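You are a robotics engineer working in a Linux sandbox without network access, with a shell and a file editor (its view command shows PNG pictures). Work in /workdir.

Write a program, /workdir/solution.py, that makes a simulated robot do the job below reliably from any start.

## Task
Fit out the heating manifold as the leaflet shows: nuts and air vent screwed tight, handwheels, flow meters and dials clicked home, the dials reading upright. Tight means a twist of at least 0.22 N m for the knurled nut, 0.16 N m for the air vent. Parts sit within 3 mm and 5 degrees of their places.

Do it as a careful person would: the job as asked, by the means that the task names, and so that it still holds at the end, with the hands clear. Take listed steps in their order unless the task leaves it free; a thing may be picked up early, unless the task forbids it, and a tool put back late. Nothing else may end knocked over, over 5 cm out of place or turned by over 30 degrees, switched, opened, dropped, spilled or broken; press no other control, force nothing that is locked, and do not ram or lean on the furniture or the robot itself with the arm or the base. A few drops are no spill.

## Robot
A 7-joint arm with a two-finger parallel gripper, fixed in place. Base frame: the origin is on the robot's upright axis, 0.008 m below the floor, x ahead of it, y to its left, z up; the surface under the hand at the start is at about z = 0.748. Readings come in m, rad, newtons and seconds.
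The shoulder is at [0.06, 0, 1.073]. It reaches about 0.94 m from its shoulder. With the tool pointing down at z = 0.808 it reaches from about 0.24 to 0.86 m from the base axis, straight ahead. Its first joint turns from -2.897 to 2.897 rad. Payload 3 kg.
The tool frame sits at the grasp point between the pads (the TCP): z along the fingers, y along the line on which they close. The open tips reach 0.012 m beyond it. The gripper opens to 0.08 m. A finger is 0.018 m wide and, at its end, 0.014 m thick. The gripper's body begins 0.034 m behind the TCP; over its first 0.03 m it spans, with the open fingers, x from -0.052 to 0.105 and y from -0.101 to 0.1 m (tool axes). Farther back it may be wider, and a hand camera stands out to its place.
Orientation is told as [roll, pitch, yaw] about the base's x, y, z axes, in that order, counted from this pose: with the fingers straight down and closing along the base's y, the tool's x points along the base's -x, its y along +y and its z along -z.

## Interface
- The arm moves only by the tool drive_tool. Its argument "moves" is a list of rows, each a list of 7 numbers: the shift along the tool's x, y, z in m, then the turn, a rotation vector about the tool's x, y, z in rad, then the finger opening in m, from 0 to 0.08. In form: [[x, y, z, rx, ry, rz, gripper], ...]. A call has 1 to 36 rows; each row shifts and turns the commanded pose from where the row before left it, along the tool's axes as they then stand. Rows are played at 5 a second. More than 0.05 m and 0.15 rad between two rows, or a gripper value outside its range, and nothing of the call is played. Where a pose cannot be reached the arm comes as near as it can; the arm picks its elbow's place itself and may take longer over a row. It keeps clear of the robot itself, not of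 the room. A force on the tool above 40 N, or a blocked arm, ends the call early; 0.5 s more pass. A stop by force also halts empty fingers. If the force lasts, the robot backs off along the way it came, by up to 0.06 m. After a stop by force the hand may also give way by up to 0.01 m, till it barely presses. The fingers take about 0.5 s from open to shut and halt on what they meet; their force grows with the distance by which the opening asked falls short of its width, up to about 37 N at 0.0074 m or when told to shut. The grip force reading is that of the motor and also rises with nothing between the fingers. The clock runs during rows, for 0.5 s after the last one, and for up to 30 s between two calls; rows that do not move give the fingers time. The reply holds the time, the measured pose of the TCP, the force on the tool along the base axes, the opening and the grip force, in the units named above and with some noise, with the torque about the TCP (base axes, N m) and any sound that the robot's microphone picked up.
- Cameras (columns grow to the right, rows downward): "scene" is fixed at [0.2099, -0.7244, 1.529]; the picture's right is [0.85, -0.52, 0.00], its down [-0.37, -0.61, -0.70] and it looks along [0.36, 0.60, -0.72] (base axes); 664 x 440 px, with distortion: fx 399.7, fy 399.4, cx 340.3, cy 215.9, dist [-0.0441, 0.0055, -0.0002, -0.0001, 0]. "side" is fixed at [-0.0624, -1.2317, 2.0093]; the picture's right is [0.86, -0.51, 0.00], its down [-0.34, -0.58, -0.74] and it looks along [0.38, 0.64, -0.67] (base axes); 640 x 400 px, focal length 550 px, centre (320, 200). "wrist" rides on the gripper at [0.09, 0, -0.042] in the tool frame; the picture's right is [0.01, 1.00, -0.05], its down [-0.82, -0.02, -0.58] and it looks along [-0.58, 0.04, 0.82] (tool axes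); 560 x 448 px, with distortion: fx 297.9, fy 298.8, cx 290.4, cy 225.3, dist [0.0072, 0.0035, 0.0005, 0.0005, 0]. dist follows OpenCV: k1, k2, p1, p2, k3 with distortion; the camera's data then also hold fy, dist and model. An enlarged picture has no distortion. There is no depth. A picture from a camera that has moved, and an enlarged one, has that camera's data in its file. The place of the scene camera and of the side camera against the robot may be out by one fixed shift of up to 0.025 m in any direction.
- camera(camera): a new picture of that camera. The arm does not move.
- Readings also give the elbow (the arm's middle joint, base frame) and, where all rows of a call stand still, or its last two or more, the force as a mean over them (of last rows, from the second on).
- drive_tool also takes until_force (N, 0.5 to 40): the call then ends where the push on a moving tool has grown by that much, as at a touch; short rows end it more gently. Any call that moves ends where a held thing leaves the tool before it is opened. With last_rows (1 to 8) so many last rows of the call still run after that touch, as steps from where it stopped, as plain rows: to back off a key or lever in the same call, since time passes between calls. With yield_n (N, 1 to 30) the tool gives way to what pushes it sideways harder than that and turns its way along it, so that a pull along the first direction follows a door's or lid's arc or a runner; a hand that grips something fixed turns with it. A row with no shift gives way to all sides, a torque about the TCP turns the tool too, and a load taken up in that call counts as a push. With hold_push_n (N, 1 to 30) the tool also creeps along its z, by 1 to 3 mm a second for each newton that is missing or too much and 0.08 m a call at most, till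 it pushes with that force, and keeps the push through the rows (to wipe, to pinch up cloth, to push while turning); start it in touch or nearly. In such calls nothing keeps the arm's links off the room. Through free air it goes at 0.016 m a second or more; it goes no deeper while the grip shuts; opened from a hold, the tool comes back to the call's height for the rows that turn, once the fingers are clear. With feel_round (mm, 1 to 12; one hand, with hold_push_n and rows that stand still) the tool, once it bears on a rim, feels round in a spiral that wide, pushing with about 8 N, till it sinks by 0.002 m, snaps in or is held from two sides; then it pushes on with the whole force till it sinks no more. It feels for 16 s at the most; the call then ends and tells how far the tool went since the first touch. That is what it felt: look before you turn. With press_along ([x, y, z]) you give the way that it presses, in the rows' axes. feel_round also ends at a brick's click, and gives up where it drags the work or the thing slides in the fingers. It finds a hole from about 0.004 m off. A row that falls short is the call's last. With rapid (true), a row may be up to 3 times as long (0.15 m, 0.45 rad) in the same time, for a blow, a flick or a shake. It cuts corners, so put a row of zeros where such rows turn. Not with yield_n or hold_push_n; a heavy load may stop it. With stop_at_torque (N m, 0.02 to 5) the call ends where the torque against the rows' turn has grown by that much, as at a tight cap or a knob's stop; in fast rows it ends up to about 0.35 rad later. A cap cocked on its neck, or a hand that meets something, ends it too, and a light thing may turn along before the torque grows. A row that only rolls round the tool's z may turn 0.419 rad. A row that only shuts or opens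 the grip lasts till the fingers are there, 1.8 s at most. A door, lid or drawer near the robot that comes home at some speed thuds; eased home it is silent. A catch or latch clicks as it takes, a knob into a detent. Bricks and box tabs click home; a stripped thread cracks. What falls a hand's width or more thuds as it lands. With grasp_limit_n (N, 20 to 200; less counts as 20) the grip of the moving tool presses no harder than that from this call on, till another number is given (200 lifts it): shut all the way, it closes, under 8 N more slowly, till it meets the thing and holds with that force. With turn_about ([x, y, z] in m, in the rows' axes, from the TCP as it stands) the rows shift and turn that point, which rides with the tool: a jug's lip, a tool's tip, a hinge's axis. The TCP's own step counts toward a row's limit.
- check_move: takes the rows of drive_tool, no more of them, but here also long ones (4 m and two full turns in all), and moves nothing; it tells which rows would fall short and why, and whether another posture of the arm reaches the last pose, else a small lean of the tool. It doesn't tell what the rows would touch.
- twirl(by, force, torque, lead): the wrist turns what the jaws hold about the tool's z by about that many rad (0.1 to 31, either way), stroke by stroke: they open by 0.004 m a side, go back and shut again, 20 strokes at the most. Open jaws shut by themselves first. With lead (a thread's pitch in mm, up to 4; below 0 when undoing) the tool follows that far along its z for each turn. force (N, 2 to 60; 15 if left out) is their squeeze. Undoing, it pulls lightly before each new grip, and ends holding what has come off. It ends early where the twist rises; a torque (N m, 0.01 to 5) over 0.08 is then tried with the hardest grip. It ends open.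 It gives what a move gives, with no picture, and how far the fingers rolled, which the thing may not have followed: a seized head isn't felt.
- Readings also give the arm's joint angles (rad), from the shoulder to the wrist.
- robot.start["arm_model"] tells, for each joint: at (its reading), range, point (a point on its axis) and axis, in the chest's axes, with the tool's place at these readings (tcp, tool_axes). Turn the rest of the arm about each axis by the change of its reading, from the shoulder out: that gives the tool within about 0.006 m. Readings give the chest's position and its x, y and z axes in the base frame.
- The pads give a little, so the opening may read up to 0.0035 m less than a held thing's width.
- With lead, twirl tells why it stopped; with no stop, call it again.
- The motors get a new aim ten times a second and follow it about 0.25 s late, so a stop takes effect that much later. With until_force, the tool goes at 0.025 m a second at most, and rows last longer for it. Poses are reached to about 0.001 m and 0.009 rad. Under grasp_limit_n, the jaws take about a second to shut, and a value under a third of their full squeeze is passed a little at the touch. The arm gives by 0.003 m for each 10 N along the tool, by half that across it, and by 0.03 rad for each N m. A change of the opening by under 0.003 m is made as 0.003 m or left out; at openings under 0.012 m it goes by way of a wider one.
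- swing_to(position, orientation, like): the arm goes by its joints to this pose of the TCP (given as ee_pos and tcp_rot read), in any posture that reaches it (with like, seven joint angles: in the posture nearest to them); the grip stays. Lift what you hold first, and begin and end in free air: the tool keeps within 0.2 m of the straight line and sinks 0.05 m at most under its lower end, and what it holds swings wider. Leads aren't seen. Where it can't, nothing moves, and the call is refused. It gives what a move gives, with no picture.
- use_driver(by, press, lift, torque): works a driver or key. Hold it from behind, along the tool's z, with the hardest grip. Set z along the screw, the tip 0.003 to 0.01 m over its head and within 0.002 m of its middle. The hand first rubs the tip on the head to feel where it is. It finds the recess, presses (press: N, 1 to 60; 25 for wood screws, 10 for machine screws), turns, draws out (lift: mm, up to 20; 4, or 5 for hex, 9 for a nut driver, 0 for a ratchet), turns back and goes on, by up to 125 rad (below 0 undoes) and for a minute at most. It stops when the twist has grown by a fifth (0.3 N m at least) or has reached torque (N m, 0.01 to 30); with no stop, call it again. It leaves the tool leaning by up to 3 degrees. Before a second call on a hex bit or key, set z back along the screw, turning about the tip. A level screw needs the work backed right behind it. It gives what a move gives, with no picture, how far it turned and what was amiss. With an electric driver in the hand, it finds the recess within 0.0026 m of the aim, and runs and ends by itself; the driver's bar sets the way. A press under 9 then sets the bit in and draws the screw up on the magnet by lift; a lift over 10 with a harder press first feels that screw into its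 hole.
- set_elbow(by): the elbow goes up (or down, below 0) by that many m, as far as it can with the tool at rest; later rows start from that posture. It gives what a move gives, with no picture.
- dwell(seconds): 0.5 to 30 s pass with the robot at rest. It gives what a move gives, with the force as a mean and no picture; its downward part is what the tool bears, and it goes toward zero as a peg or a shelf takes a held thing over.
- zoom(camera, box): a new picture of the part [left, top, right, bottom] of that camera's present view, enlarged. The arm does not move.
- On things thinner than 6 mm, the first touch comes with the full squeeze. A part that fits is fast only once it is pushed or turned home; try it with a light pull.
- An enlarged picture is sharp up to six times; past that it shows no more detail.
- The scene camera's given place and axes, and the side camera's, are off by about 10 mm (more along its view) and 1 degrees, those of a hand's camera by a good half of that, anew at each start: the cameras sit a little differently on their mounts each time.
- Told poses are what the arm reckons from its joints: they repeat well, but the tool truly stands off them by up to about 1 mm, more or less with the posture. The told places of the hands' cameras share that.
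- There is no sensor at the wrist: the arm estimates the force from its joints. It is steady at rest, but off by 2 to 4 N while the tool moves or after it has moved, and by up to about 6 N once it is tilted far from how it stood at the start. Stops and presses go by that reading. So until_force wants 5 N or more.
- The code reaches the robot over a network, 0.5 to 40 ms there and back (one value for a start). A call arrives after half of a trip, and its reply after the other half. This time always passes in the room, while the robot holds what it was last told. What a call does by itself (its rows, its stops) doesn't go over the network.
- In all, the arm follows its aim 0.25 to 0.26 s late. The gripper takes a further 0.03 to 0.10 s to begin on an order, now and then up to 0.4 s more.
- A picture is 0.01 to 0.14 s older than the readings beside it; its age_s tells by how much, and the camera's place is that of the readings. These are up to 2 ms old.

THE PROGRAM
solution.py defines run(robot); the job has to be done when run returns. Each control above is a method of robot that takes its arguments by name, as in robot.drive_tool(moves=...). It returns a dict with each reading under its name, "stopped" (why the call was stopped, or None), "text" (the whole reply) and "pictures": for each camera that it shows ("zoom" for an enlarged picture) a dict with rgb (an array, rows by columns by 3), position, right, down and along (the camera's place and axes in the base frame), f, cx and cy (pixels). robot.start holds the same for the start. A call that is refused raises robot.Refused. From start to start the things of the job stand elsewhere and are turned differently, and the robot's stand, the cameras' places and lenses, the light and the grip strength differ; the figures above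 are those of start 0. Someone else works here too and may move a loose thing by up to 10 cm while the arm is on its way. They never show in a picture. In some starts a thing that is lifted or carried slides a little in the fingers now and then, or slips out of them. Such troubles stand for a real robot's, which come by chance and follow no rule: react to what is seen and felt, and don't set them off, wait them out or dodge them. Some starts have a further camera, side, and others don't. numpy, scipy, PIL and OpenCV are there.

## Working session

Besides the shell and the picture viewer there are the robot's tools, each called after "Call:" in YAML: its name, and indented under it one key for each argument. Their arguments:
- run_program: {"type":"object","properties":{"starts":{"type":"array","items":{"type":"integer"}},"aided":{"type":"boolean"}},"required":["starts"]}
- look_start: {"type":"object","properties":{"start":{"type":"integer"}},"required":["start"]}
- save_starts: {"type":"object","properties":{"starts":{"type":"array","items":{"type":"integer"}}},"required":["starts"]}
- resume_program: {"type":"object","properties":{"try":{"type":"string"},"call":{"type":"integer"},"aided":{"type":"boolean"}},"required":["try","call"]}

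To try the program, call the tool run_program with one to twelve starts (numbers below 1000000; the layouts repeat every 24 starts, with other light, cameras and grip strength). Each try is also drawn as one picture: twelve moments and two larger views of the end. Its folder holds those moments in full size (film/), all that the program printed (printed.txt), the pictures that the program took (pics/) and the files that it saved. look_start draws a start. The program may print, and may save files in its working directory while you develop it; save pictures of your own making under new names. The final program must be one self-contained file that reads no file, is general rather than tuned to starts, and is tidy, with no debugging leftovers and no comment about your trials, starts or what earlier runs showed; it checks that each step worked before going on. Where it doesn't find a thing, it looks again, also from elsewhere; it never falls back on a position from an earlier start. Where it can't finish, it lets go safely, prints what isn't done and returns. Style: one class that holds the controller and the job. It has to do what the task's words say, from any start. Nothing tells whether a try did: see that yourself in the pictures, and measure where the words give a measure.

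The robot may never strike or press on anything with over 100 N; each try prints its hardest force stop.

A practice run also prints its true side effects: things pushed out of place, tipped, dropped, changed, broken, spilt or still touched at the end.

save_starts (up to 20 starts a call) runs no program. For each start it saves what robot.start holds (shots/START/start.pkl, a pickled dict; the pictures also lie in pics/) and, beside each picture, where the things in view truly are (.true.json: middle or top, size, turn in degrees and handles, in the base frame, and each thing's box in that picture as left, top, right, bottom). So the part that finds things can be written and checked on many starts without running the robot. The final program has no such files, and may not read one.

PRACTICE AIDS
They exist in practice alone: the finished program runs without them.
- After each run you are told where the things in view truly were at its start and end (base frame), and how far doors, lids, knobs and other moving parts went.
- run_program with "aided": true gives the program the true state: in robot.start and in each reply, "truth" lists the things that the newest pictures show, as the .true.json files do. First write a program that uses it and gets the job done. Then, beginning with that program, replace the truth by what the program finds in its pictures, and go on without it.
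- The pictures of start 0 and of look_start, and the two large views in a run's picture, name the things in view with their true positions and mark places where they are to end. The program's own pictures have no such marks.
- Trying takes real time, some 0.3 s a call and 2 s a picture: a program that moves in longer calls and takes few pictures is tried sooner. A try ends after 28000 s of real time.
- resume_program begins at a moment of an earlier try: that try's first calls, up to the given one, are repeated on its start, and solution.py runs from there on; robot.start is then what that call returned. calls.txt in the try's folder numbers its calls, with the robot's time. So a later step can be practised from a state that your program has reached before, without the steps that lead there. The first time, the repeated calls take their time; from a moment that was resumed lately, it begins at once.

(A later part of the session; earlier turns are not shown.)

```bash
cd /workdir && cat src/a_head.py src/b_arm.py
```

```text
"""Fits out the heating manifold with a seven-joint arm, its gripper and its wrist camera.

The manifold serves as the target against which the wrist camera is calibrated. Loose parts are
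found by matching their shapes to colours and edges, and grips are planned over a height map of
the bench. A part that cannot be taken the right way round is set down and taken again.

Shapes are given in millimetres at nominal size; places are in metres in the base frame.
"""
import contextlib
import functools
import itertools
from types import SimpleNamespace as Record

import cv2
import numpy as np
from scipy.optimize import least_squares
from scipy.spatial.transform import Rotation

MM = 0.001
X, Y, Z = np.eye(3)
DOWN = np.diag([-1.0, 1.0, -1.0])

# The arm: joint ranges and the links from shoulder to elbow, wrist and tool.
JOINT_RANGE = np.array([[-2.86, 2.86], [-1.72, 1.72], [-2.86, 2.86], [0.11, 3.03],
                        [-2.86, 2.86], [-0.57, 3.12], [-3.64, 2.07]])
SHOULDER = np.array([0.06, 0, 1.073])
UPPER_ARM = np.array([0.0825, 0, 0.316])
FOREARM = np.array([-0.0825, 0, 0.384])
WRIST_TO_TOOL = np.array([-0.088, 0, 0.207])
FINGERTIP = 0.012
WIDE_OPEN = 0.08
ROUGH_BENCH = 0.748     # the bench's height to a centimetre; the camera finds it exactly

# Boxes are (x0, x1, y0, y1, z0, z1). A finger's y counts outward from its pad.
FINGER = [(-9, 9, 0, 14, -6, 12), (-10, 10, 2, 21, -14, -6), (-10, 10, 4, 26, -34, -14)]
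HAND = [(-19, 19, -101, 101, -60, -34), (-25, 25, -104, 104, -85, -60),
        (-32, 32, -104, 104, -126, -85), (-52, -30, -16, 16, -83, -47),
        (76, 96, -15, 15, -70, -41), (96, 110, -15, 15, -70, -52), (30, 80, -8, 8, -95, -60),
        (-45, 45, -50, 90, -200, -110)]

# The manifold: x runs along the bars, y away from the labels, z up from the bench.
FRONT, REAR = -40, 40
CIRCUITS = (-60, 0, 60)
DIAL_X, VENT_X, LABEL_Y, RIM = -122, 122, -86, 75
SOCKETS = np.array([(x, y, 0.0) for y in (REAR, FRONT) for x in (DIAL_X, *CIRCUITS)])
MANIFOLD = ([(-176, 176, -100, 76, 0, 8), (114, 130, 32, 48, 61, 71)]
            + [(x - 10, x + 10, -62, 62, 8, 31) for x in (-90, 90)]
            + [(-166, 156, y - 15, y + 15, 31, 61) for y in (FRONT, REAR)]
            + [(x - 12, x + 12, y - 12, y + 12, 61, RIM) for x, y, _ in SOCKETS]
            + [(x - 9, x + 9, y - 33, y - 15, 37, 55) for x in CIRCUITS for y in (FRONT, REAR)])

# Materials: mean and spread of (brightness, redness, blueness), as logarithms against the bench.
BENCH, SHADOW, BRASS, STEM, WOOD, LIGHT, GREY, DARK, RED, BLUE, GREEN, YELLOW = range(12)
MATERIALS = np.float32([
    [(0.00, 0.00, 0.00), (0.12, 0.022, 0.028)], [(-0.40, -0.01, -0.02), (0.35, 0.026, 0.035)],
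    [(0.20, 0.25, -0.38), (0.42, 0.09, 0.18)], [(-0.35, 0.23, -0.36), (0.60, 0.11, 0.22)],
    [(0.35, 0.27, -0.23), (0.45, 0.08, 0.13)], [(0.60, 0.13, 0.05), (0.32, 0.06, 0.08)],
    [(-0.05, 0.13, 0.03), (0.35, 0.11, 0.07)], [(-1.10, 0.11, 0.03), (0.55, 0.07, 0.08)],
    [(-0.25, 0.95, -0.16), (0.42, 0.28, 0.32)], [(-0.10, -0.32, 0.55), (0.55, 0.14, 0.16)],
    [(-0.10, -0.32, -0.37), (0.55, 0.11, 0.15)], [(0.30, 0.23, -0.65), (0.45, 0.09, 0.18)]])
WHEEL_COLOURS = {'blue handwheel': BLUE, 'green handwheel': GREEN, 'yellow handwheel': YELLOW}

# Flat faces are (corner, first side, second side, material); the first one is the best seen.
MANIFOLD_FACES = [((-176, -100, 8), (352, 0, 0), (0, 30, 0), LIGHT),
                  ((-176, -130, 0), (352, 0, 0), (0, 25, 0), BENCH),
                  ((-144, -55, 61), (288, 0, 0), (0, 30, 0), BRASS),
                  ((-144, 25, 61), (288, 0, 0), (0, 30, 0), BRASS)]
LEAFLET_FACES = [((-210, -96, 2), (420, 0, 0), (0, 160, 261), LIGHT),
                 ((-210, -96, 0), (0, 193, 0), (420, 0, 0), LIGHT)]
BLOCK_FACES = [[((-100, -w / 2, h), (200, 0, 0), (0, w, 0), WOOD),
                ((-100, -w / 2, 0), (200, 0, 0), (0, 0, h), WOOD),
                ((-100, w / 2, 0), (0, 0, h), (200, 0, 0), WOOD),
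                ((100, -w / 2, 0), (0, w, 0), (0, 0, h), WOOD),
                ((-100, -w / 2, 0), (0, 0, h), (0, w, 0), WOOD)] for w, h in ((50, 18), (18, 50))]

# Round things, from the foot up: (radius, height, material of the stretch that follows).
PROFILES = {
    'socket': [(0, 63, BRASS), (12, 63, BRASS), (12, 75.2, BRASS), (8.2, 74.5, STEM),
               (0, 74.5, STEM)],
    'valve insert': [(0, 0, BRASS), (7.8, 0, STEM), (7.8, 15, BRASS), (10.5, 15, BRASS),
                     (10.5, 19, BRASS), (6, 19, LIGHT), (6, 34.5, LIGHT), (3, 34.5, LIGHT),
                     (3, 45, LIGHT), (0, 45, LIGHT)],
    'knurled nut': [(0, 11.5, DARK), (6.6, 11.5, GREY), (12.3, 0, LIGHT), (15.9, 0, GREY),
                    (15.9, 14.4, LIGHT), (6.6, 14.4, DARK), (0, 14.4, DARK)],
    'air vent': [(0, 0, STEM), (9, 0, BRASS), (11.7, 0, BRASS), (11.7, 12.5, BRASS),
                 (16, 15.5, BRASS), (16, 45, BRASS), (14, 47, BRASS), (4.5, 47, DARK),
                 (4.5, 56, DARK), (0, 56, DARK)],
    'flow meter': [(0, 0, BRASS), (7.8, 0, STEM), (7.8, 16.5, RED), (11.8, 16.5, RED),
                   (11.8, 26.7, RED), (7.5, 26.7, GREY), (7.5, 55, RED), (0, 55, RED)],
    **{name: [(0, 2, DARK), (3.3, 2, paint), (5.4, 0, paint), (17, 0, paint), (17, 19.5, paint),
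              (15, 22, paint), (0, 22, paint)] for name, paint in WHEEL_COLOURS.items()},
    **{name: [(0, 0, BRASS), (7.8, 0, STEM), (7.8, 14, STEM), (11, 14, STEM), (11, 23.8, case),
              (22, 23.8, case), (22, 37, case), (19.5, 39, LIGHT), (0, 39, LIGHT)]
       for name, case in (('pressure gauge', DARK), ('thermometer', LIGHT))}}
SLENDER = ('valve insert', 'flow meter')    # these go into a socket from a leaning hand too
POLISHED = ('knurled nut',)                 # their steep faces mirror the bench
DIALS = ('pressure gauge', 'thermometer')
NEEDLE_FROM_UP = np.radians(124.5)
FACETS = 32     # round a dial's case; gripped between two of them it would turn

# rests: tilts in degrees in which a part can lie; rocks: from how far off it settles upright.
# holds: (radius, lower end, upper end) of a band to grip, and the height of the tool on it.
# meet, entered, home: the foot's height where it meets its seat, is surely in it, and ends.
KINDS = {
    'valve insert': Record(count=3, rests=(0, 80, 105), rocks=10, holds=[(6, 19, 35, 35.5)],
                           meet=RIM, entered=66, home=60, fixing='loose'),
    'knurled nut': Record(count=3, rests=(0, 90, 180), rocks=15,
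                          holds=[(16, 0, 15, 12), (16, 0, 15, 20)],
                          meet=106, entered=77, home=68, fixing='thread', twist=0.22),
    'air vent': Record(count=1, rests=(0, 90, 180), rocks=10,
                       holds=[(16, 15, 46, 40), (16, 15, 46, 28)],
                       meet=70.5, entered=68, home=60, fixing='thread', twist=0.16),
    'flow meter': Record(count=3, rests=(0, 99), rocks=5,
                         holds=[(7.5, 27, 56, 44), (7.5, 27, 56, 53), (12, 16, 27, 22)],
                         meet=RIM, entered=67, home=59, fixing='click'),
    **{name: Record(count=1, rests=(0, 90, 180), rocks=15, holds=[(17, 0, 19, 12), (17, 0, 19, 22)],
                    meet=106, entered=101, home=96, fixing='click') for name in WHEEL_COLOURS},
    **{name: Record(count=1, rests=(0, 59, 90, 180), rocks=5, holds=[(22, 22, 37, 34)],
                    meet=RIM, entered=67, home=61, fixing='click') for name in DIALS}}

# The height map: cell size, half its width, and the margins by which obstacles are grown.
CELL, MAP_REACH = 0.0015, 0.75
MARGINS = (0, 0.0015, 0.0045, 0.009, 0.018)
TRAVEL_HEIGHT = 0.155
SCREW_TWIST = 0.3
STROKE_START = -2.0     # the last joint's angle from which screwing strokes stay off its ends


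def unit(vector):
    return vector / np.maximum(np.linalg.norm(vector, axis=-1, keepdims=True), 1e-9)


def heading(vector):
    return np.arctan2(vector[1], vector[0])


def turn(axis, angle):
    """Rotation matrices about the x, y or z axis (0, 1, 2) for any array of angles."""
    angle = np.asarray(angle, float)
    i, j = (axis + 1) % 3, (axis + 2) % 3
    matrix = np.zeros(angle.shape + (3, 3))
    matrix[..., axis, axis] = 1
    matrix[..., i, i] = matrix[..., j, j] = np.cos(angle)
    matrix[..., j, i], matrix[..., i, j] = np.sin(angle), -np.sin(angle)
    return matrix


def rotation(vector):
    return Rotation.from_rotvec(vector).as_matrix()


def angle_between(axes, other):
    return np.arccos(np.clip(((axes * other).sum() - 1) / 2, -1, 1))


def rotated(points, matrices):
    return points @ np.swapaxes(matrices, -1, -2)


def box_corners(box, margin=0):
    return np.array(list(itertools.product(*(np.reshape(box, (3, 2)) + [-margin, margin]))))


def box_points(boxes, spacing):
    """Points on the surfaces of boxes."""
    points = []
    for box in boxes:
        ends = np.reshape(box, (3, 2))
        ticks = [np.linspace(a, b, int(np.ceil((b - a) / spacing)) + 1) for a, b in ends]
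        for axis in range(3):
            grid = np.meshgrid(*ticks[:axis], ends[axis], *ticks[axis + 1:])
            points.append(np.stack(grid, -1).reshape(-1, 3))
    return np.unique(np.concatenate(points), axis=0)


def search(score, guess, span, count, rounds=7):
    """The best parameters within guess +- span and their score, by ever closer sampling."""
    random = np.random.default_rng(0)
    best, span = np.array([guess], float), np.array(span, float)
    for index in range(rounds):
        size = max(count // 4, 50) if index else count
        trials = best[random.integers(len(best), size=size)]
        trials = np.r_[best, trials + random.uniform(-1, 1, trials.shape) * span]
        scores = np.concatenate([score(trials[i:i + 500]) for i in range(0, len(trials), 500)])
        best = trials[np.argsort(-scores)[:max(3, size // 60)]]
        span = span * (0.55 if index else 0.28)
    return best[0], scores.max()


def forward(joints):
    """The tool's place and axes, the elbow and the wrist for one posture or many."""
    q = np.asarray(joints, float).T
    upper = turn(2, q[0]) @ turn(1, q[1]) @ turn(2, q[2])
    fore = upper @ turn(1, q[3])
    hand = fore @ turn(2, q[4]) @ turn(1, q[5])
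    elbow = SHOULDER + upper @ UPPER_ARM
    wrist = elbow + fore @ FOREARM
    return wrist + hand @ WRIST_TO_TOOL, hand @ turn(2, q[6]), elbow, wrist


def inverse(position, axes):
    """Elbow-up postures that reach a tool pose, solved for a fan of angles of the last joint."""
    reach = axes.T @ (position - SHOULDER)
    q7 = np.tile(np.radians(np.arange(0, 360, 2)) - heading(reach), 2)
    span = turn(2, q7) @ reach - WRIST_TO_TOOL
    upper, fore = np.linalg.norm(UPPER_ARM), np.linalg.norm(FOREARM)
    with np.errstate(invalid='ignore'):
        q4 = (np.arccos(((span ** 2).sum(1) - upper ** 2 - fore ** 2) / (2 * upper * fore))
              + np.arccos(unit(UPPER_ARM) @ unit(FOREARM)))
        arm = turn(1, -q4) @ UPPER_ARM + FOREARM
        sine = -span[:, 1] / arm[:, 0]
        cosine = np.repeat([1, -1], len(q7) // 2) * np.sqrt(1 - sine ** 2)
    q5 = np.arctan2(sine, cosine)
    q6 = np.arctan2(arm[:, 0] * cosine, arm[:, 2]) - np.arctan2(span[:, 0], span[:, 2])
    q4, q5, q6, q7 = np.array([q4, q5, q6, q7])[:, np.abs(q5) < 1.7]
    ball = axes @ turn(2, -q7) @ turn(1, -q6) @ turn(2, -q5) @ turn(1, -q4)
    postures = np.concatenate([
        np.c_[np.arctan2(sign * ball[:, 1, 2], sign * ball[:, 0, 2]),
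              sign * np.arccos(np.clip(ball[:, 2, 2], -1, 1)),
              np.arctan2(sign * ball[:, 2, 1], -sign * ball[:, 2, 0]), q4, q5, q6, q7]
        for sign in (1, -1)])
    low, high = JOINT_RANGE.T
    postures = (postures - low) % (2 * np.pi) + low
    return postures[((postures > low + 0.08) & (postures < high - 0.08)).all(1)
                    & (np.abs(postures[:, 2]) < 1.1)]


def middle_of(kind):
    """The height of a round part's centre of volume above its foot."""
    radius, height, _ = np.array(PROFILES[kind]).T
    slices = np.diff(height) * (radius[1:] + radius[:-1]) ** 2
    return slices @ (height[1:] + height[:-1]) / 2 / slices.sum()


@functools.cache
def skin(kind):
    """Points spiralling over a round part, their normals scaled by area, and their materials."""
    radius, height, material = np.array(PROFILES[kind]).T
    ends = np.r_[0, np.cumsum(np.hypot(np.diff(radius), np.diff(height)))]
    way = np.arange(0.01, ends[-1], 0.02)
    stretch, r = np.searchsorted(ends, way) - 1, np.interp(way, ends, radius)[:, None]
    outward = turn(2, np.arange(len(way)) * np.pi * (3 - 5 ** 0.5))[:, :, 0]
    normals = unit(outward * np.diff(height)[stretch, None] - Z * np.diff(radius)[stretch, None])
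    points = outward * r + Z * np.interp(way, ends, height)[:, None]
    return points, normals * r * 2 * np.pi * 0.02, material[stretch].astype(int)


def visible(kind, points, eye):
    """Which points of a round part are not hidden from the eye by the part itself."""
    section = np.zeros((400, 150), np.uint8)
    cv2.fillPoly(section, [np.int32(np.array(PROFILES[kind])[:, :2] * 5 + [0, 5])], 1)
    rays = points[:, None] + unit(eye - points)[:, None] * np.arange(1.5, 50, 1.5)[:, None]
    rows = np.clip(rays[..., 2] * 5 + 5, 0, 399).astype(int)
    columns = np.minimum(np.hypot(rays[..., 0], rays[..., 1]) * 5 + 2, 149).astype(int)
    return ~section[rows, columns].any(1)


@functools.cache
def patches(kind):
    """A round part's points, normals, materials and seen areas, every ten degrees off its axis."""
    points, normals, materials = skin(kind)
    sights = []
    for direction in turn(1, np.radians(np.arange(0, 181, 10)))[:, :, 2]:
        area = np.cumsum(np.maximum(normals @ direction, 0))
        picked = np.searchsorted(area, (np.arange(120) + 0.5) / 120 * area[-1])
        seen = visible(kind, points[picked], 300 * direction)
        sights.append((points[picked], unit(normals[picked]), materials[picked],
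                       seen * area[-1] / 120))
    return [np.array(column) for column in zip(*sights)]


def facing(foot, axis, eye):
    """A round part's frame with z along its axis and x towards the eye."""
    side = unit(np.cross(axis, eye - foot))
    return np.stack(np.broadcast_arrays(np.cross(side, axis), side, axis), -1)


def project(view, points):
    local = (points - view.eye) @ (view.axes @ view.lens.T)
    return local[..., :2] / np.maximum(local[..., 2:], MM)


def unproject(view, pixels, height):
    """Where the rays through pixels meet a level plane."""
    rays = np.insert(pixels, 2, 1, -1) @ np.linalg.inv(view.axes @ view.lens.T)
    return view.eye + rays * (height - view.eye[2]) / np.minimum(rays[..., 2:], -0.01)


def in_picture(view, points):
    pixels = project(view, points)
    return ((pixels > 5) & (pixels < np.array(view.rgb.shape[1::-1]) - 5)).all(-1)


def sample(view, image, points):
    """An image's values at a two-dimensional array of points in space."""
    return cv2.remap(image, np.float32(project(view, points)), None, cv2.INTER_LINEAR)


def odds_at(view, points, materials):
    pixels = np.clip(project(view, points) + 0.5, 0, np.array(view.rgb.shape[1::-1]) - 1)
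    return view.odds[pixels[..., 1].astype(int), pixels[..., 0].astype(int), materials]


def silhouette(view, solids):
    """The pixels covered by convex solids, each given by points that span it."""
    mask = np.zeros(view.rgb.shape[:2], np.uint8)
    for points in solids:
        depth = (points - view.eye) @ view.axes[:, 2] - 0.005
        cuts = [(points[i] * depth[j] - points[j] * depth[i]) / (depth[j] - depth[i])
                for i in np.flatnonzero(depth < 0) for j in np.flatnonzero(depth > 0)]
        if (depth > 0).any():
            pixels = project(view, np.vstack([points[depth > 0], *cuts]))
            cv2.fillConvexPoly(mask, cv2.convexHull(np.int32(pixels + 0.5)), 1)
    return mask > 0


def edge_map(rgb, blur):
    """The colour gradient's structure tensor, evened out for local contrast and grain."""
    image = cv2.GaussianBlur(np.log(np.float32(rgb) + 40), (0, 0), blur)
    dx, dy = (cv2.Scharr(image, -1, order, 1 - order, scale=1 / 32) for order in (1, 0))
    tensor = np.dstack([(dx * dx).sum(2), (dx * dy).sum(2), (dy * dy).sum(2)])
    energy = tensor[..., 0] + tensor[..., 2]
    around = cv2.GaussianBlur(energy, (0, 0), 3 * blur) + 8 * np.median(energy) + 1e-5
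    return tensor / around[..., None]


def edge_match(view, points, tangents):
    """A function that tells how well slightly moved copies of these edges lie on seen ones."""
    along = unit(project(view, points + tangents * MM) - project(view, points))
    across = np.c_[along[:, 1] ** 2, -2 * along[:, 0] * along[:, 1], along[:, 0] ** 2]
    across *= in_picture(view, points)[:, None]
    count = max(across.any(1).sum(), len(points) / 4)

    def match(copies, coarse=False):
        tensor = sample(view, view.edges[coarse], copies)
        return np.sqrt(np.maximum((tensor * across).sum(-1), 0)).sum(-1) / count
    return match


def against_bench(rgb, bench):
    """Brightness, redness and blueness of each pixel against the bench's own colour there."""
    tone = np.log(cv2.GaussianBlur(np.float32(rgb), (0, 0), 0.8) + 8)
    tone = tone @ np.float32([[1 / 3, 1, 0], [1 / 3, -1, -1], [1 / 3, 0, 1]])
    y, x = np.float32(np.indices(bench.shape)) / 300 - 1
    basis = np.dstack([x ** i * y ** j for i in range(3) for j in range(3 - i)])
    step = bench.sum() // 5000 + 1
    terms, tones = basis[bench][::step], tone[bench][::step]
    trials = tones[::len(tones) // 60 + 1]
    votes = (np.linalg.norm((tones - trials[:, None]) / [4, 1, 1], axis=2) < 0.05).sum(1)
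    usual, shading = trials[votes.argmax()], np.zeros((6, 3), np.float32)
    for _ in range(4):
        alike = np.linalg.norm((tones - usual - terms @ shading) / [4, 1, 1], axis=1) < 0.07
        normal = terms[alike].T @ terms[alike] + 5 * np.eye(6, dtype=np.float32)
        shading = np.linalg.solve(normal, terms[alike].T @ (tones[alike] - usual))
    return tone - usual - basis @ shading


class ManifoldFitter:
    """The controller and the job. A step that does not work raises RuntimeError."""

    def __init__(self, robot):
        self.robot = robot
        self.finger_points = box_points(FINGER, 4.6) * MM
        self.hand_points = box_points(HAND, 10) * MM
        self.mount = np.zeros(6)                    # error of the wrist camera's told pose
        self.origin = ROUGH_BENCH * Z               # the manifold's foot, at bench height
        self.frame, self.scale = np.eye(3), MM      # its axes; metres per nominal millimetre
        self.fixtures, self.blocks = [], []         # convex solids on the bench
        self.parts, self.fitted = [], []
        self.tried = []                             # grips that came to nothing
        self.heights, self.spots = None, []
        self.held, self.jaws, self.sounds = None, WIDE_OPEN, ''
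        self.aim = np.zeros(3), DOWN                # the pose that the arm was last told to hold
        self.read(robot.start)
        wrist = robot.start['pictures']['wrist']
        self.camera = np.array([wrist['position'] - self.position, wrist['along']]) @ self.axes

    # ---- Moving the arm

    def read(self, reply):
        """Takes in the readings of a reply and notices when the held part has gone."""
        self.position = np.array(reply['ee_pos'], float)
        self.axes = Rotation.from_euler('xyz', reply['tcp_rot']).as_matrix() @ DOWN
        self.joints = np.array(reply['joint angles'], float)
        self.opening = reply['opening']
        self.sounds += str(reply.get('heard', ''))
        # Friction keeps the tool a little off its aim; any more means that the aim was reset.
        position, axes = self.aim
        self.aim = (np.where(np.abs(position - self.position) < 0.001, position, self.position),
                    axes if angle_between(axes, self.axes) < 0.015 else self.axes)
        if self.held and self.opening < 0.003:
            kind, self.held = self.held.kind, None
            raise RuntimeError(f'the {kind} slipped out of the fingers')
        return reply

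    def move(self, position, axes=None, speed=0.15, rest=2, **options):
        """Drives the tool along a straight line; tells whether it was stopped on the way."""
        start, frame = self.aim
        axes = frame if axes is None else axes
        shift, twist = (position - start) @ frame, Rotation.from_matrix(frame.T @ axes).as_rotvec()
        count = max(np.linalg.norm(shift) / (0.2 * speed), np.linalg.norm(twist) / 0.12)
        count = int(np.clip(np.ceil(count), 1, 36 - rest))
        rows, shifted, turned = [], np.zeros(3), np.zeros(3)
        for share in np.arange(1, count + 1) / count:
            # Rows are played to four decimals, so each makes up for the rounding before it.
            step = np.round(rotation(turned).T @ (shift * share - shifted), 4)
            spin = np.round(twist * share - turned, 4)
            shifted, turned = shifted + rotation(turned) @ step, turned + spin
            rows.append([*step.tolist(), *spin.tolist(), self.jaws])
        rows += [[0] * 6 + [self.jaws]] * rest
        self.aim = position, axes
        return bool(self.read(self.robot.drive_tool(moves=rows, **options))['stopped'])

    def go(self, position, axes=None, speed=0.15, within=0.003):
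        """Moves through free air and corrects until the tool reads as being there."""
        for _ in range(3):
            if self.move(position, axes, speed):
                raise RuntimeError('the arm was stopped on its way')
            if np.linalg.norm(position - self.position) < within:
                return
        if np.linalg.norm(position - self.position) > within + 0.003:
            raise RuntimeError('the arm fell short of a pose')

    def feel_down(self, position, force=8, speed=0.012):
        """Moves gently until something is touched; tells whether it was."""
        return self.move(position, speed=speed, rest=0, until_force=force)

    def feel_round(self):
        self.read(self.robot.drive_tool(moves=[[0] * 6 + [self.jaws]] * 5, hold_push_n=8,
                                        feel_round=5, press_along=(-self.axes[2]).tolist()))

    def set_jaws(self, opening):
        self.jaws = float(np.clip(opening, 0, WIDE_OPEN))
        return self.read(self.robot.drive_tool(moves=[[0] * 6 + [self.jaws]] * 2))

    def overhead(self, position, axes):
        """The place above a pose from which the hand and its load pass over everything."""
        hang = max(0.04, -(self.hand_points @ axes[2]).min())
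        return np.r_[position[:2], max(position[2], self.origin[2] + TRAVEL_HEIGHT + hang)]

    def rise(self):
        target = self.overhead(self.position, self.axes)
        if target[2] > self.position[2] + 0.005:
            self.go(target, speed=0.12, within=0.02)

    def swing(self, posture):
        """Goes to a posture by the joints, by a higher or nearer way if the direct one is tight."""
        for least, detour in itertools.product((5, 4, 3), range(6)):
            start, middle = self.joints, (self.joints + posture) / 2
            lift = np.array([0, -0.3, 0, 0, 0, 0, 0])
            near = np.array([heading(forward(middle)[3]), -0.1, 0, 2.2, 0, 0.9, middle[6]])
            detours = [[], [middle + lift / 2], [middle + lift], [near],
                       [start + lift, posture + lift], [start + lift, near, posture + lift]]
            stops = detours[detour] + [posture]
            if min(map(self.swing_room, [start] + stops, stops)) >= least:
                with contextlib.suppress(self.robot.Refused):
                    for joints in stops:
                        self.swing_straight(joints)
                    return
        raise RuntimeError('the arm found no free way')

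    def swing_straight(self, posture):
        """Turns all joints evenly to a posture, in legs over which the tool's path bends little."""
        for count in range(1, 7):
            stops = np.linspace(self.joints, posture, count + 1)
            paths = [forward(np.linspace(*leg, 20))[0] for leg in itertools.pairwise(stops)]
            if all(np.linalg.norm(path - np.linspace(path[0], path[-1], 20), axis=1).max() < 0.15
                   and path[:, 2].min() > path[[0, -1], 2].min() - 0.03 for path in paths):
                break
        for joints in stops[1:]:
            position, axes = forward(joints)[:2]
            angles = Rotation.from_matrix(axes @ DOWN).as_euler('xyz')
            reply = self.robot.swing_to(position=position.tolist(), orientation=angles.tolist(),
                                        like=joints.tolist())
            self.aim = position, axes
            if self.read(reply)['stopped']:
                raise RuntimeError('the arm was stopped in a swing')

    def swing_room(self, start, end):
        """The least room round the hand and its load between two postures."""
        places, axes = forward(np.linspace(start, end, 40))[:2]
        points = np.r_[self.hand_points, box_points([(-40, 40, -55, 55, 0, 45)], 20) * MM]
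        return self.room((rotated(points, axes) + places[:, None]).reshape(-1, 3))

    def hover(self, position, yaw, pitch=0.0):
        """Swings to a pose in free air, as near to the place and the yaw as the arm can."""
        for share, change in itertools.product((1, 0.9, 0.8), (0, 0.3, -0.3, 0.7, -0.7, 1.3, -1.3)):
            axes = turn(2, yaw + change) @ turn(1, pitch) @ DOWN
            reach = self.reach(position * [share, share, 1], axes, from_above=False)
            if reach and self.swing_room(reach.posture, reach.posture) == len(MARGINS):
                self.swing(reach.posture)
                break
```

```bash
cd /workdir && cat src/e_job.py
```

```text
    # ---- Taking and setting down

    def approach(self, goal):
        """Brings the hand over the next part until a close look bears out a plan for it."""
        plan, views = self.choose(goal), []
        for _ in range(4):
            if not plan:
                break
            self.map_obstacles(plan.part)
            self.rise()
            self.tried.append(plan.grip)
            self.swing(plan.grip.reach.posture)
            self.set_jaws(plan.grip.opening)
            self.go(self.lookout(plan.part, plan.grip), plan.grip.axes)
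            part = self.inspect(plan.part, views)
            self.tried.pop()
            moved = np.linalg.norm(part.pose[:2] - plan.part.pose[:2]) > 0.03
            plan = self.plan(part, goal)
            if plan and not moved and angle_between(self.axes, plan.grip.axes) < 0.35:
                return plan
        raise RuntimeError(f'no {goal.kind} was found that the fingers can get at')

    def take(self, part, grip):
        """Lowers the open fingers round a part, closes them on it and lifts it."""
        self.jaws = grip.opening
        self.tried.append(grip)
        self.go(np.r_[grip.position[:2], self.position[2]], grip.axes, speed=0.08, within=0.0012)
        if self.feel_down(grip.position, force=10, speed=0.025):
            raise RuntimeError(f'the fingers met something beside the {grip.kind}')
        self.set_jaws(0)
        grip.foot[::2] = ((part.foot - self.position) @ self.axes)[::2]
        if not -0.005 < self.opening - grip.width < 0.003:
            self.set_jaws(grip.opening)
            raise RuntimeError(f'the fingers did not close on the {grip.kind}')
        self.parts = [other for other in self.parts if other is not part]
        self.held = self.tried.pop()
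        self.rise()

    def carry(self, place, above):
        """Carries the held part to some height above its place."""
        self.swing(place.posture)
        self.go(place.position + above * Z, place.axes, speed=0.1)

    def release(self):
        self.held = None
        self.set_jaws(self.opening + 0.013)
        self.rise()

    def set_down(self, place):
        """Puts the held part on the bench and notes how it should now lie."""
        grip, target = self.held, place.target
        self.carry(place, 0.02)
        self.feel_down(place.position - 0.004 * Z, force=6, speed=0.008)
        axis = self.axes @ grip.axis
        middle = self.position + self.axes @ grip.foot + axis * middle_of(grip.kind) * self.scale
        tilt = grip.tilt if target.tilt is None else target.tilt
        pose = np.r_[middle[:2], heading(axis)]
        (foot,), (axis,) = self.resting(grip.kind, tilt, pose[None])
        self.parts.append(Record(kind=grip.kind, tilt=tilt, pose=pose, foot=foot, axis=axis))
        self.release()

    # ---- Fitting

    def foot_height(self, grip):
        """The height of the gripped part's foot above the bench, in nominal millimetres."""
        return (self.position + self.axes @ grip.foot - self.origin)[2] / self.scale

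    def enter(self, place):
        """Lowers the held part onto its seat, feeling round for it if it stops on a rim."""
        grip, kind = self.held, KINDS[self.held.kind]
        self.carry(place, (kind.meet - kind.home + 22) * self.scale)
        base, self.sounds = place.position - kind.home * self.scale * Z, ''
        for aside in (0, 0.003, -0.003):
            start = base + unit(np.cross(place.axes[:, 1], Z)) * aside
            self.go(start + (kind.meet + 10) * self.scale * Z, place.axes, 0.03, within=0.001)
            self.feel_down(start + (kind.home - 1) * self.scale * Z, force=7)
            for felt in range(4):
                if felt:
                    self.feel_round()
                off = np.linalg.norm((self.position - start)[:2])
                # A part that has slid in the fingers reads high, but the seat keeps it in place.
                allowance = 4 if felt and off < 0.002 else 0
                if off < 0.0065 and self.foot_height(grip) < kind.entered + allowance:
                    return
                if off > 0.004:
                    break
            self.go(np.r_[self.position[:2], base[2] + (kind.meet + 10) * self.scale], speed=0.03)
        raise RuntimeError(f'the {grip.kind} did not go onto its seat')

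    def withstands(self, twist):
        """Whether the part between the open fingers stands up to a twist before they slip."""
        for _ in range(6):
            turned = self.robot.drive_tool(moves=[[0] * 7] * 2 + [[0, 0, 0, 0, 0, 0.02, 0]] * 5)
            if turned['moment'][2] - self.set_jaws(self.jaws)['moment'][2] > twist:
                return True
        return False

    def screw_tight(self):
        """Turns the held part until the twist has risen, and checks that it ran down first."""
        grip, kind, self.held = self.held, KINDS[self.held.kind], None
        level = self.origin[2] + (kind.home + kind.holds[0][3] + 2) * self.scale
        position = np.r_[(self.position + self.axes @ grip.foot)[:2], level]
        rolled = stops = 0
        self.set_jaws(grip.width + 0.012)
        for _ in range(9):
            unwind = np.clip(self.joints[6] - STROKE_START, -3, 3)
            self.go(position, turn(2, heading(-self.axes[:, 0]) + unwind) @ DOWN, speed=0.03)
            reply = self.read(self.robot.twirl(by=float(np.clip(27 - rolled, 6, 17)), force=25,
                                               torque=SCREW_TWIST, lead=1.5))
            rolled, stops = rolled + reply['fingers rolled'], stops + bool(reply['stopped'])
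            tight = ('twist' in str(reply['stopped'])
                     or rolled > 24 and self.withstands(1.15 * kind.twist))
            if tight or stops == 3:
                break
        self.set_jaws(self.jaws)
        self.rise()
        if not tight or rolled < 10:
            raise RuntimeError(f'the {grip.kind} did not screw down tight')

    def set_upright(self):
        """Leaves the held dial in its socket, turned until it is seen to read upright."""
        grip, position = self.held, self.position
        foot = position + self.axes @ grip.foot
        for tolerance in (2, 2, 3, 3, 4):
            self.release()
            up = self.read_dial(self.look(), grip.kind, foot)
            error, locked = heading(turn(2, -up) @ self.frame[:, 1]), 'snap' in self.sounds
            if abs(error) < np.radians(5 if locked else tolerance):
                return
            if locked or self.feel_down(position, force=10, speed=0.025):
                break
            self.set_jaws(0)
            self.held = grip
            self.move(position, turn(2, error) @ self.axes)
        raise RuntimeError(f'the {grip.kind} does not read upright')

    def click_home(self, seat):
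        """Presses the held part until it clicks, if need be with the closed fingertips."""
        kind = self.held.kind
        if kind in DIALS:
            self.set_upright()
        else:
            self.feel_down(self.position - 0.018 * Z, force=28, speed=0.006)
            self.release()
        top = seat + PROFILES[kind][-1][1] * self.scale * Z
        for force in (28, 34):
            if 'snap' not in self.sounds:
                self.hover(self.overhead(top, DOWN), heading(-self.axes[:, 0]))
                self.set_jaws(0)
                self.go(top + (FINGERTIP + 0.02) * Z, within=0.001)
                self.feel_down(top - 0.008 * Z, force=force, speed=0.006)
                self.rise()
        if 'snap' not in self.sounds:
            raise RuntimeError(f'the {kind} did not click')

    def fit(self, kind, station):
        """Fetches a part and fixes it at its station; after a mishap it looks the bench over."""
        goal = Record(kind=kind, foot=self.on_manifold([*station, KINDS[kind].home]), axis=Z,
                      tilt=0, short=0)
        mishaps = surveys = 0
        for _ in range(30):
            try:
                if surveys < mishaps:
                    self.empty_hand()
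                    self.survey(mishaps)
                    surveys = mishaps
                plan = self.approach(goal)
                self.take(plan.part, plan.grip)
                if plan.place.target is goal:
                    self.enter(plan.place)
                    break
                self.set_down(plan.place)
            except (RuntimeError, self.robot.Refused):
                mishaps += 1
                if mishaps == 10:
                    raise
        else:
            raise RuntimeError(f'the {kind} could not be taken the right way round')
        if KINDS[kind].fixing == 'thread':
            self.screw_tight()
        elif KINDS[kind].fixing == 'click':
            self.click_home(goal.foot)
        else:
            self.release()
        self.fitted.append(goal)

    def empty_hand(self):
        """Lifts the hand clear and puts down what it holds, if need be where it came from."""
        self.rise()
        if self.held:
            grip, target = self.held, Record(foot=None, tilt=None, short=0)
            self.set_down(self.placing(grip, target) or Record(
                position=grip.position, axes=grip.axes, posture=grip.reach.posture, target=target))

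    # ---- The job

    def prepare(self):
        """Finds the manifold and all parts; returns the handwheels in the circuits' order."""
        overview = self.find_manifold()
        self.calibrate(overview)
        wheels = self.read_labels(self.remount(overview))
        self.fixtures = [self.on_manifold(box_corners(box)) for box in MANIFOLD]
        self.survey()
        return wheels

    def run(self):
        steps = []
        try:
            wheels = self.prepare()
            steps += [(kind, (x, REAR)) for kind in ('valve insert', 'knurled nut')
                      for x in CIRCUITS]
            steps += [('air vent', (VENT_X, REAR))]
            steps += [(kind, (x, REAR)) for kind, x in zip(wheels, CIRCUITS)]
            steps += [('flow meter', (x, FRONT)) for x in CIRCUITS]
            steps += [(kind, (DIAL_X, y)) for kind, y in zip(DIALS, (REAR, FRONT))]
            for step in steps:
                self.fit(*step)
        except (RuntimeError, self.robot.Refused) as trouble:
            left = ', '.join(kind for kind, _ in steps[len(self.fitted):]) or 'all parts'
            print(f'Stopped because {trouble}. Not fitted: {left}.')
            with contextlib.suppress(RuntimeError, self.robot.Refused):
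                self.empty_hand()


def run(robot):
    ManifoldFitter(robot).run()
```

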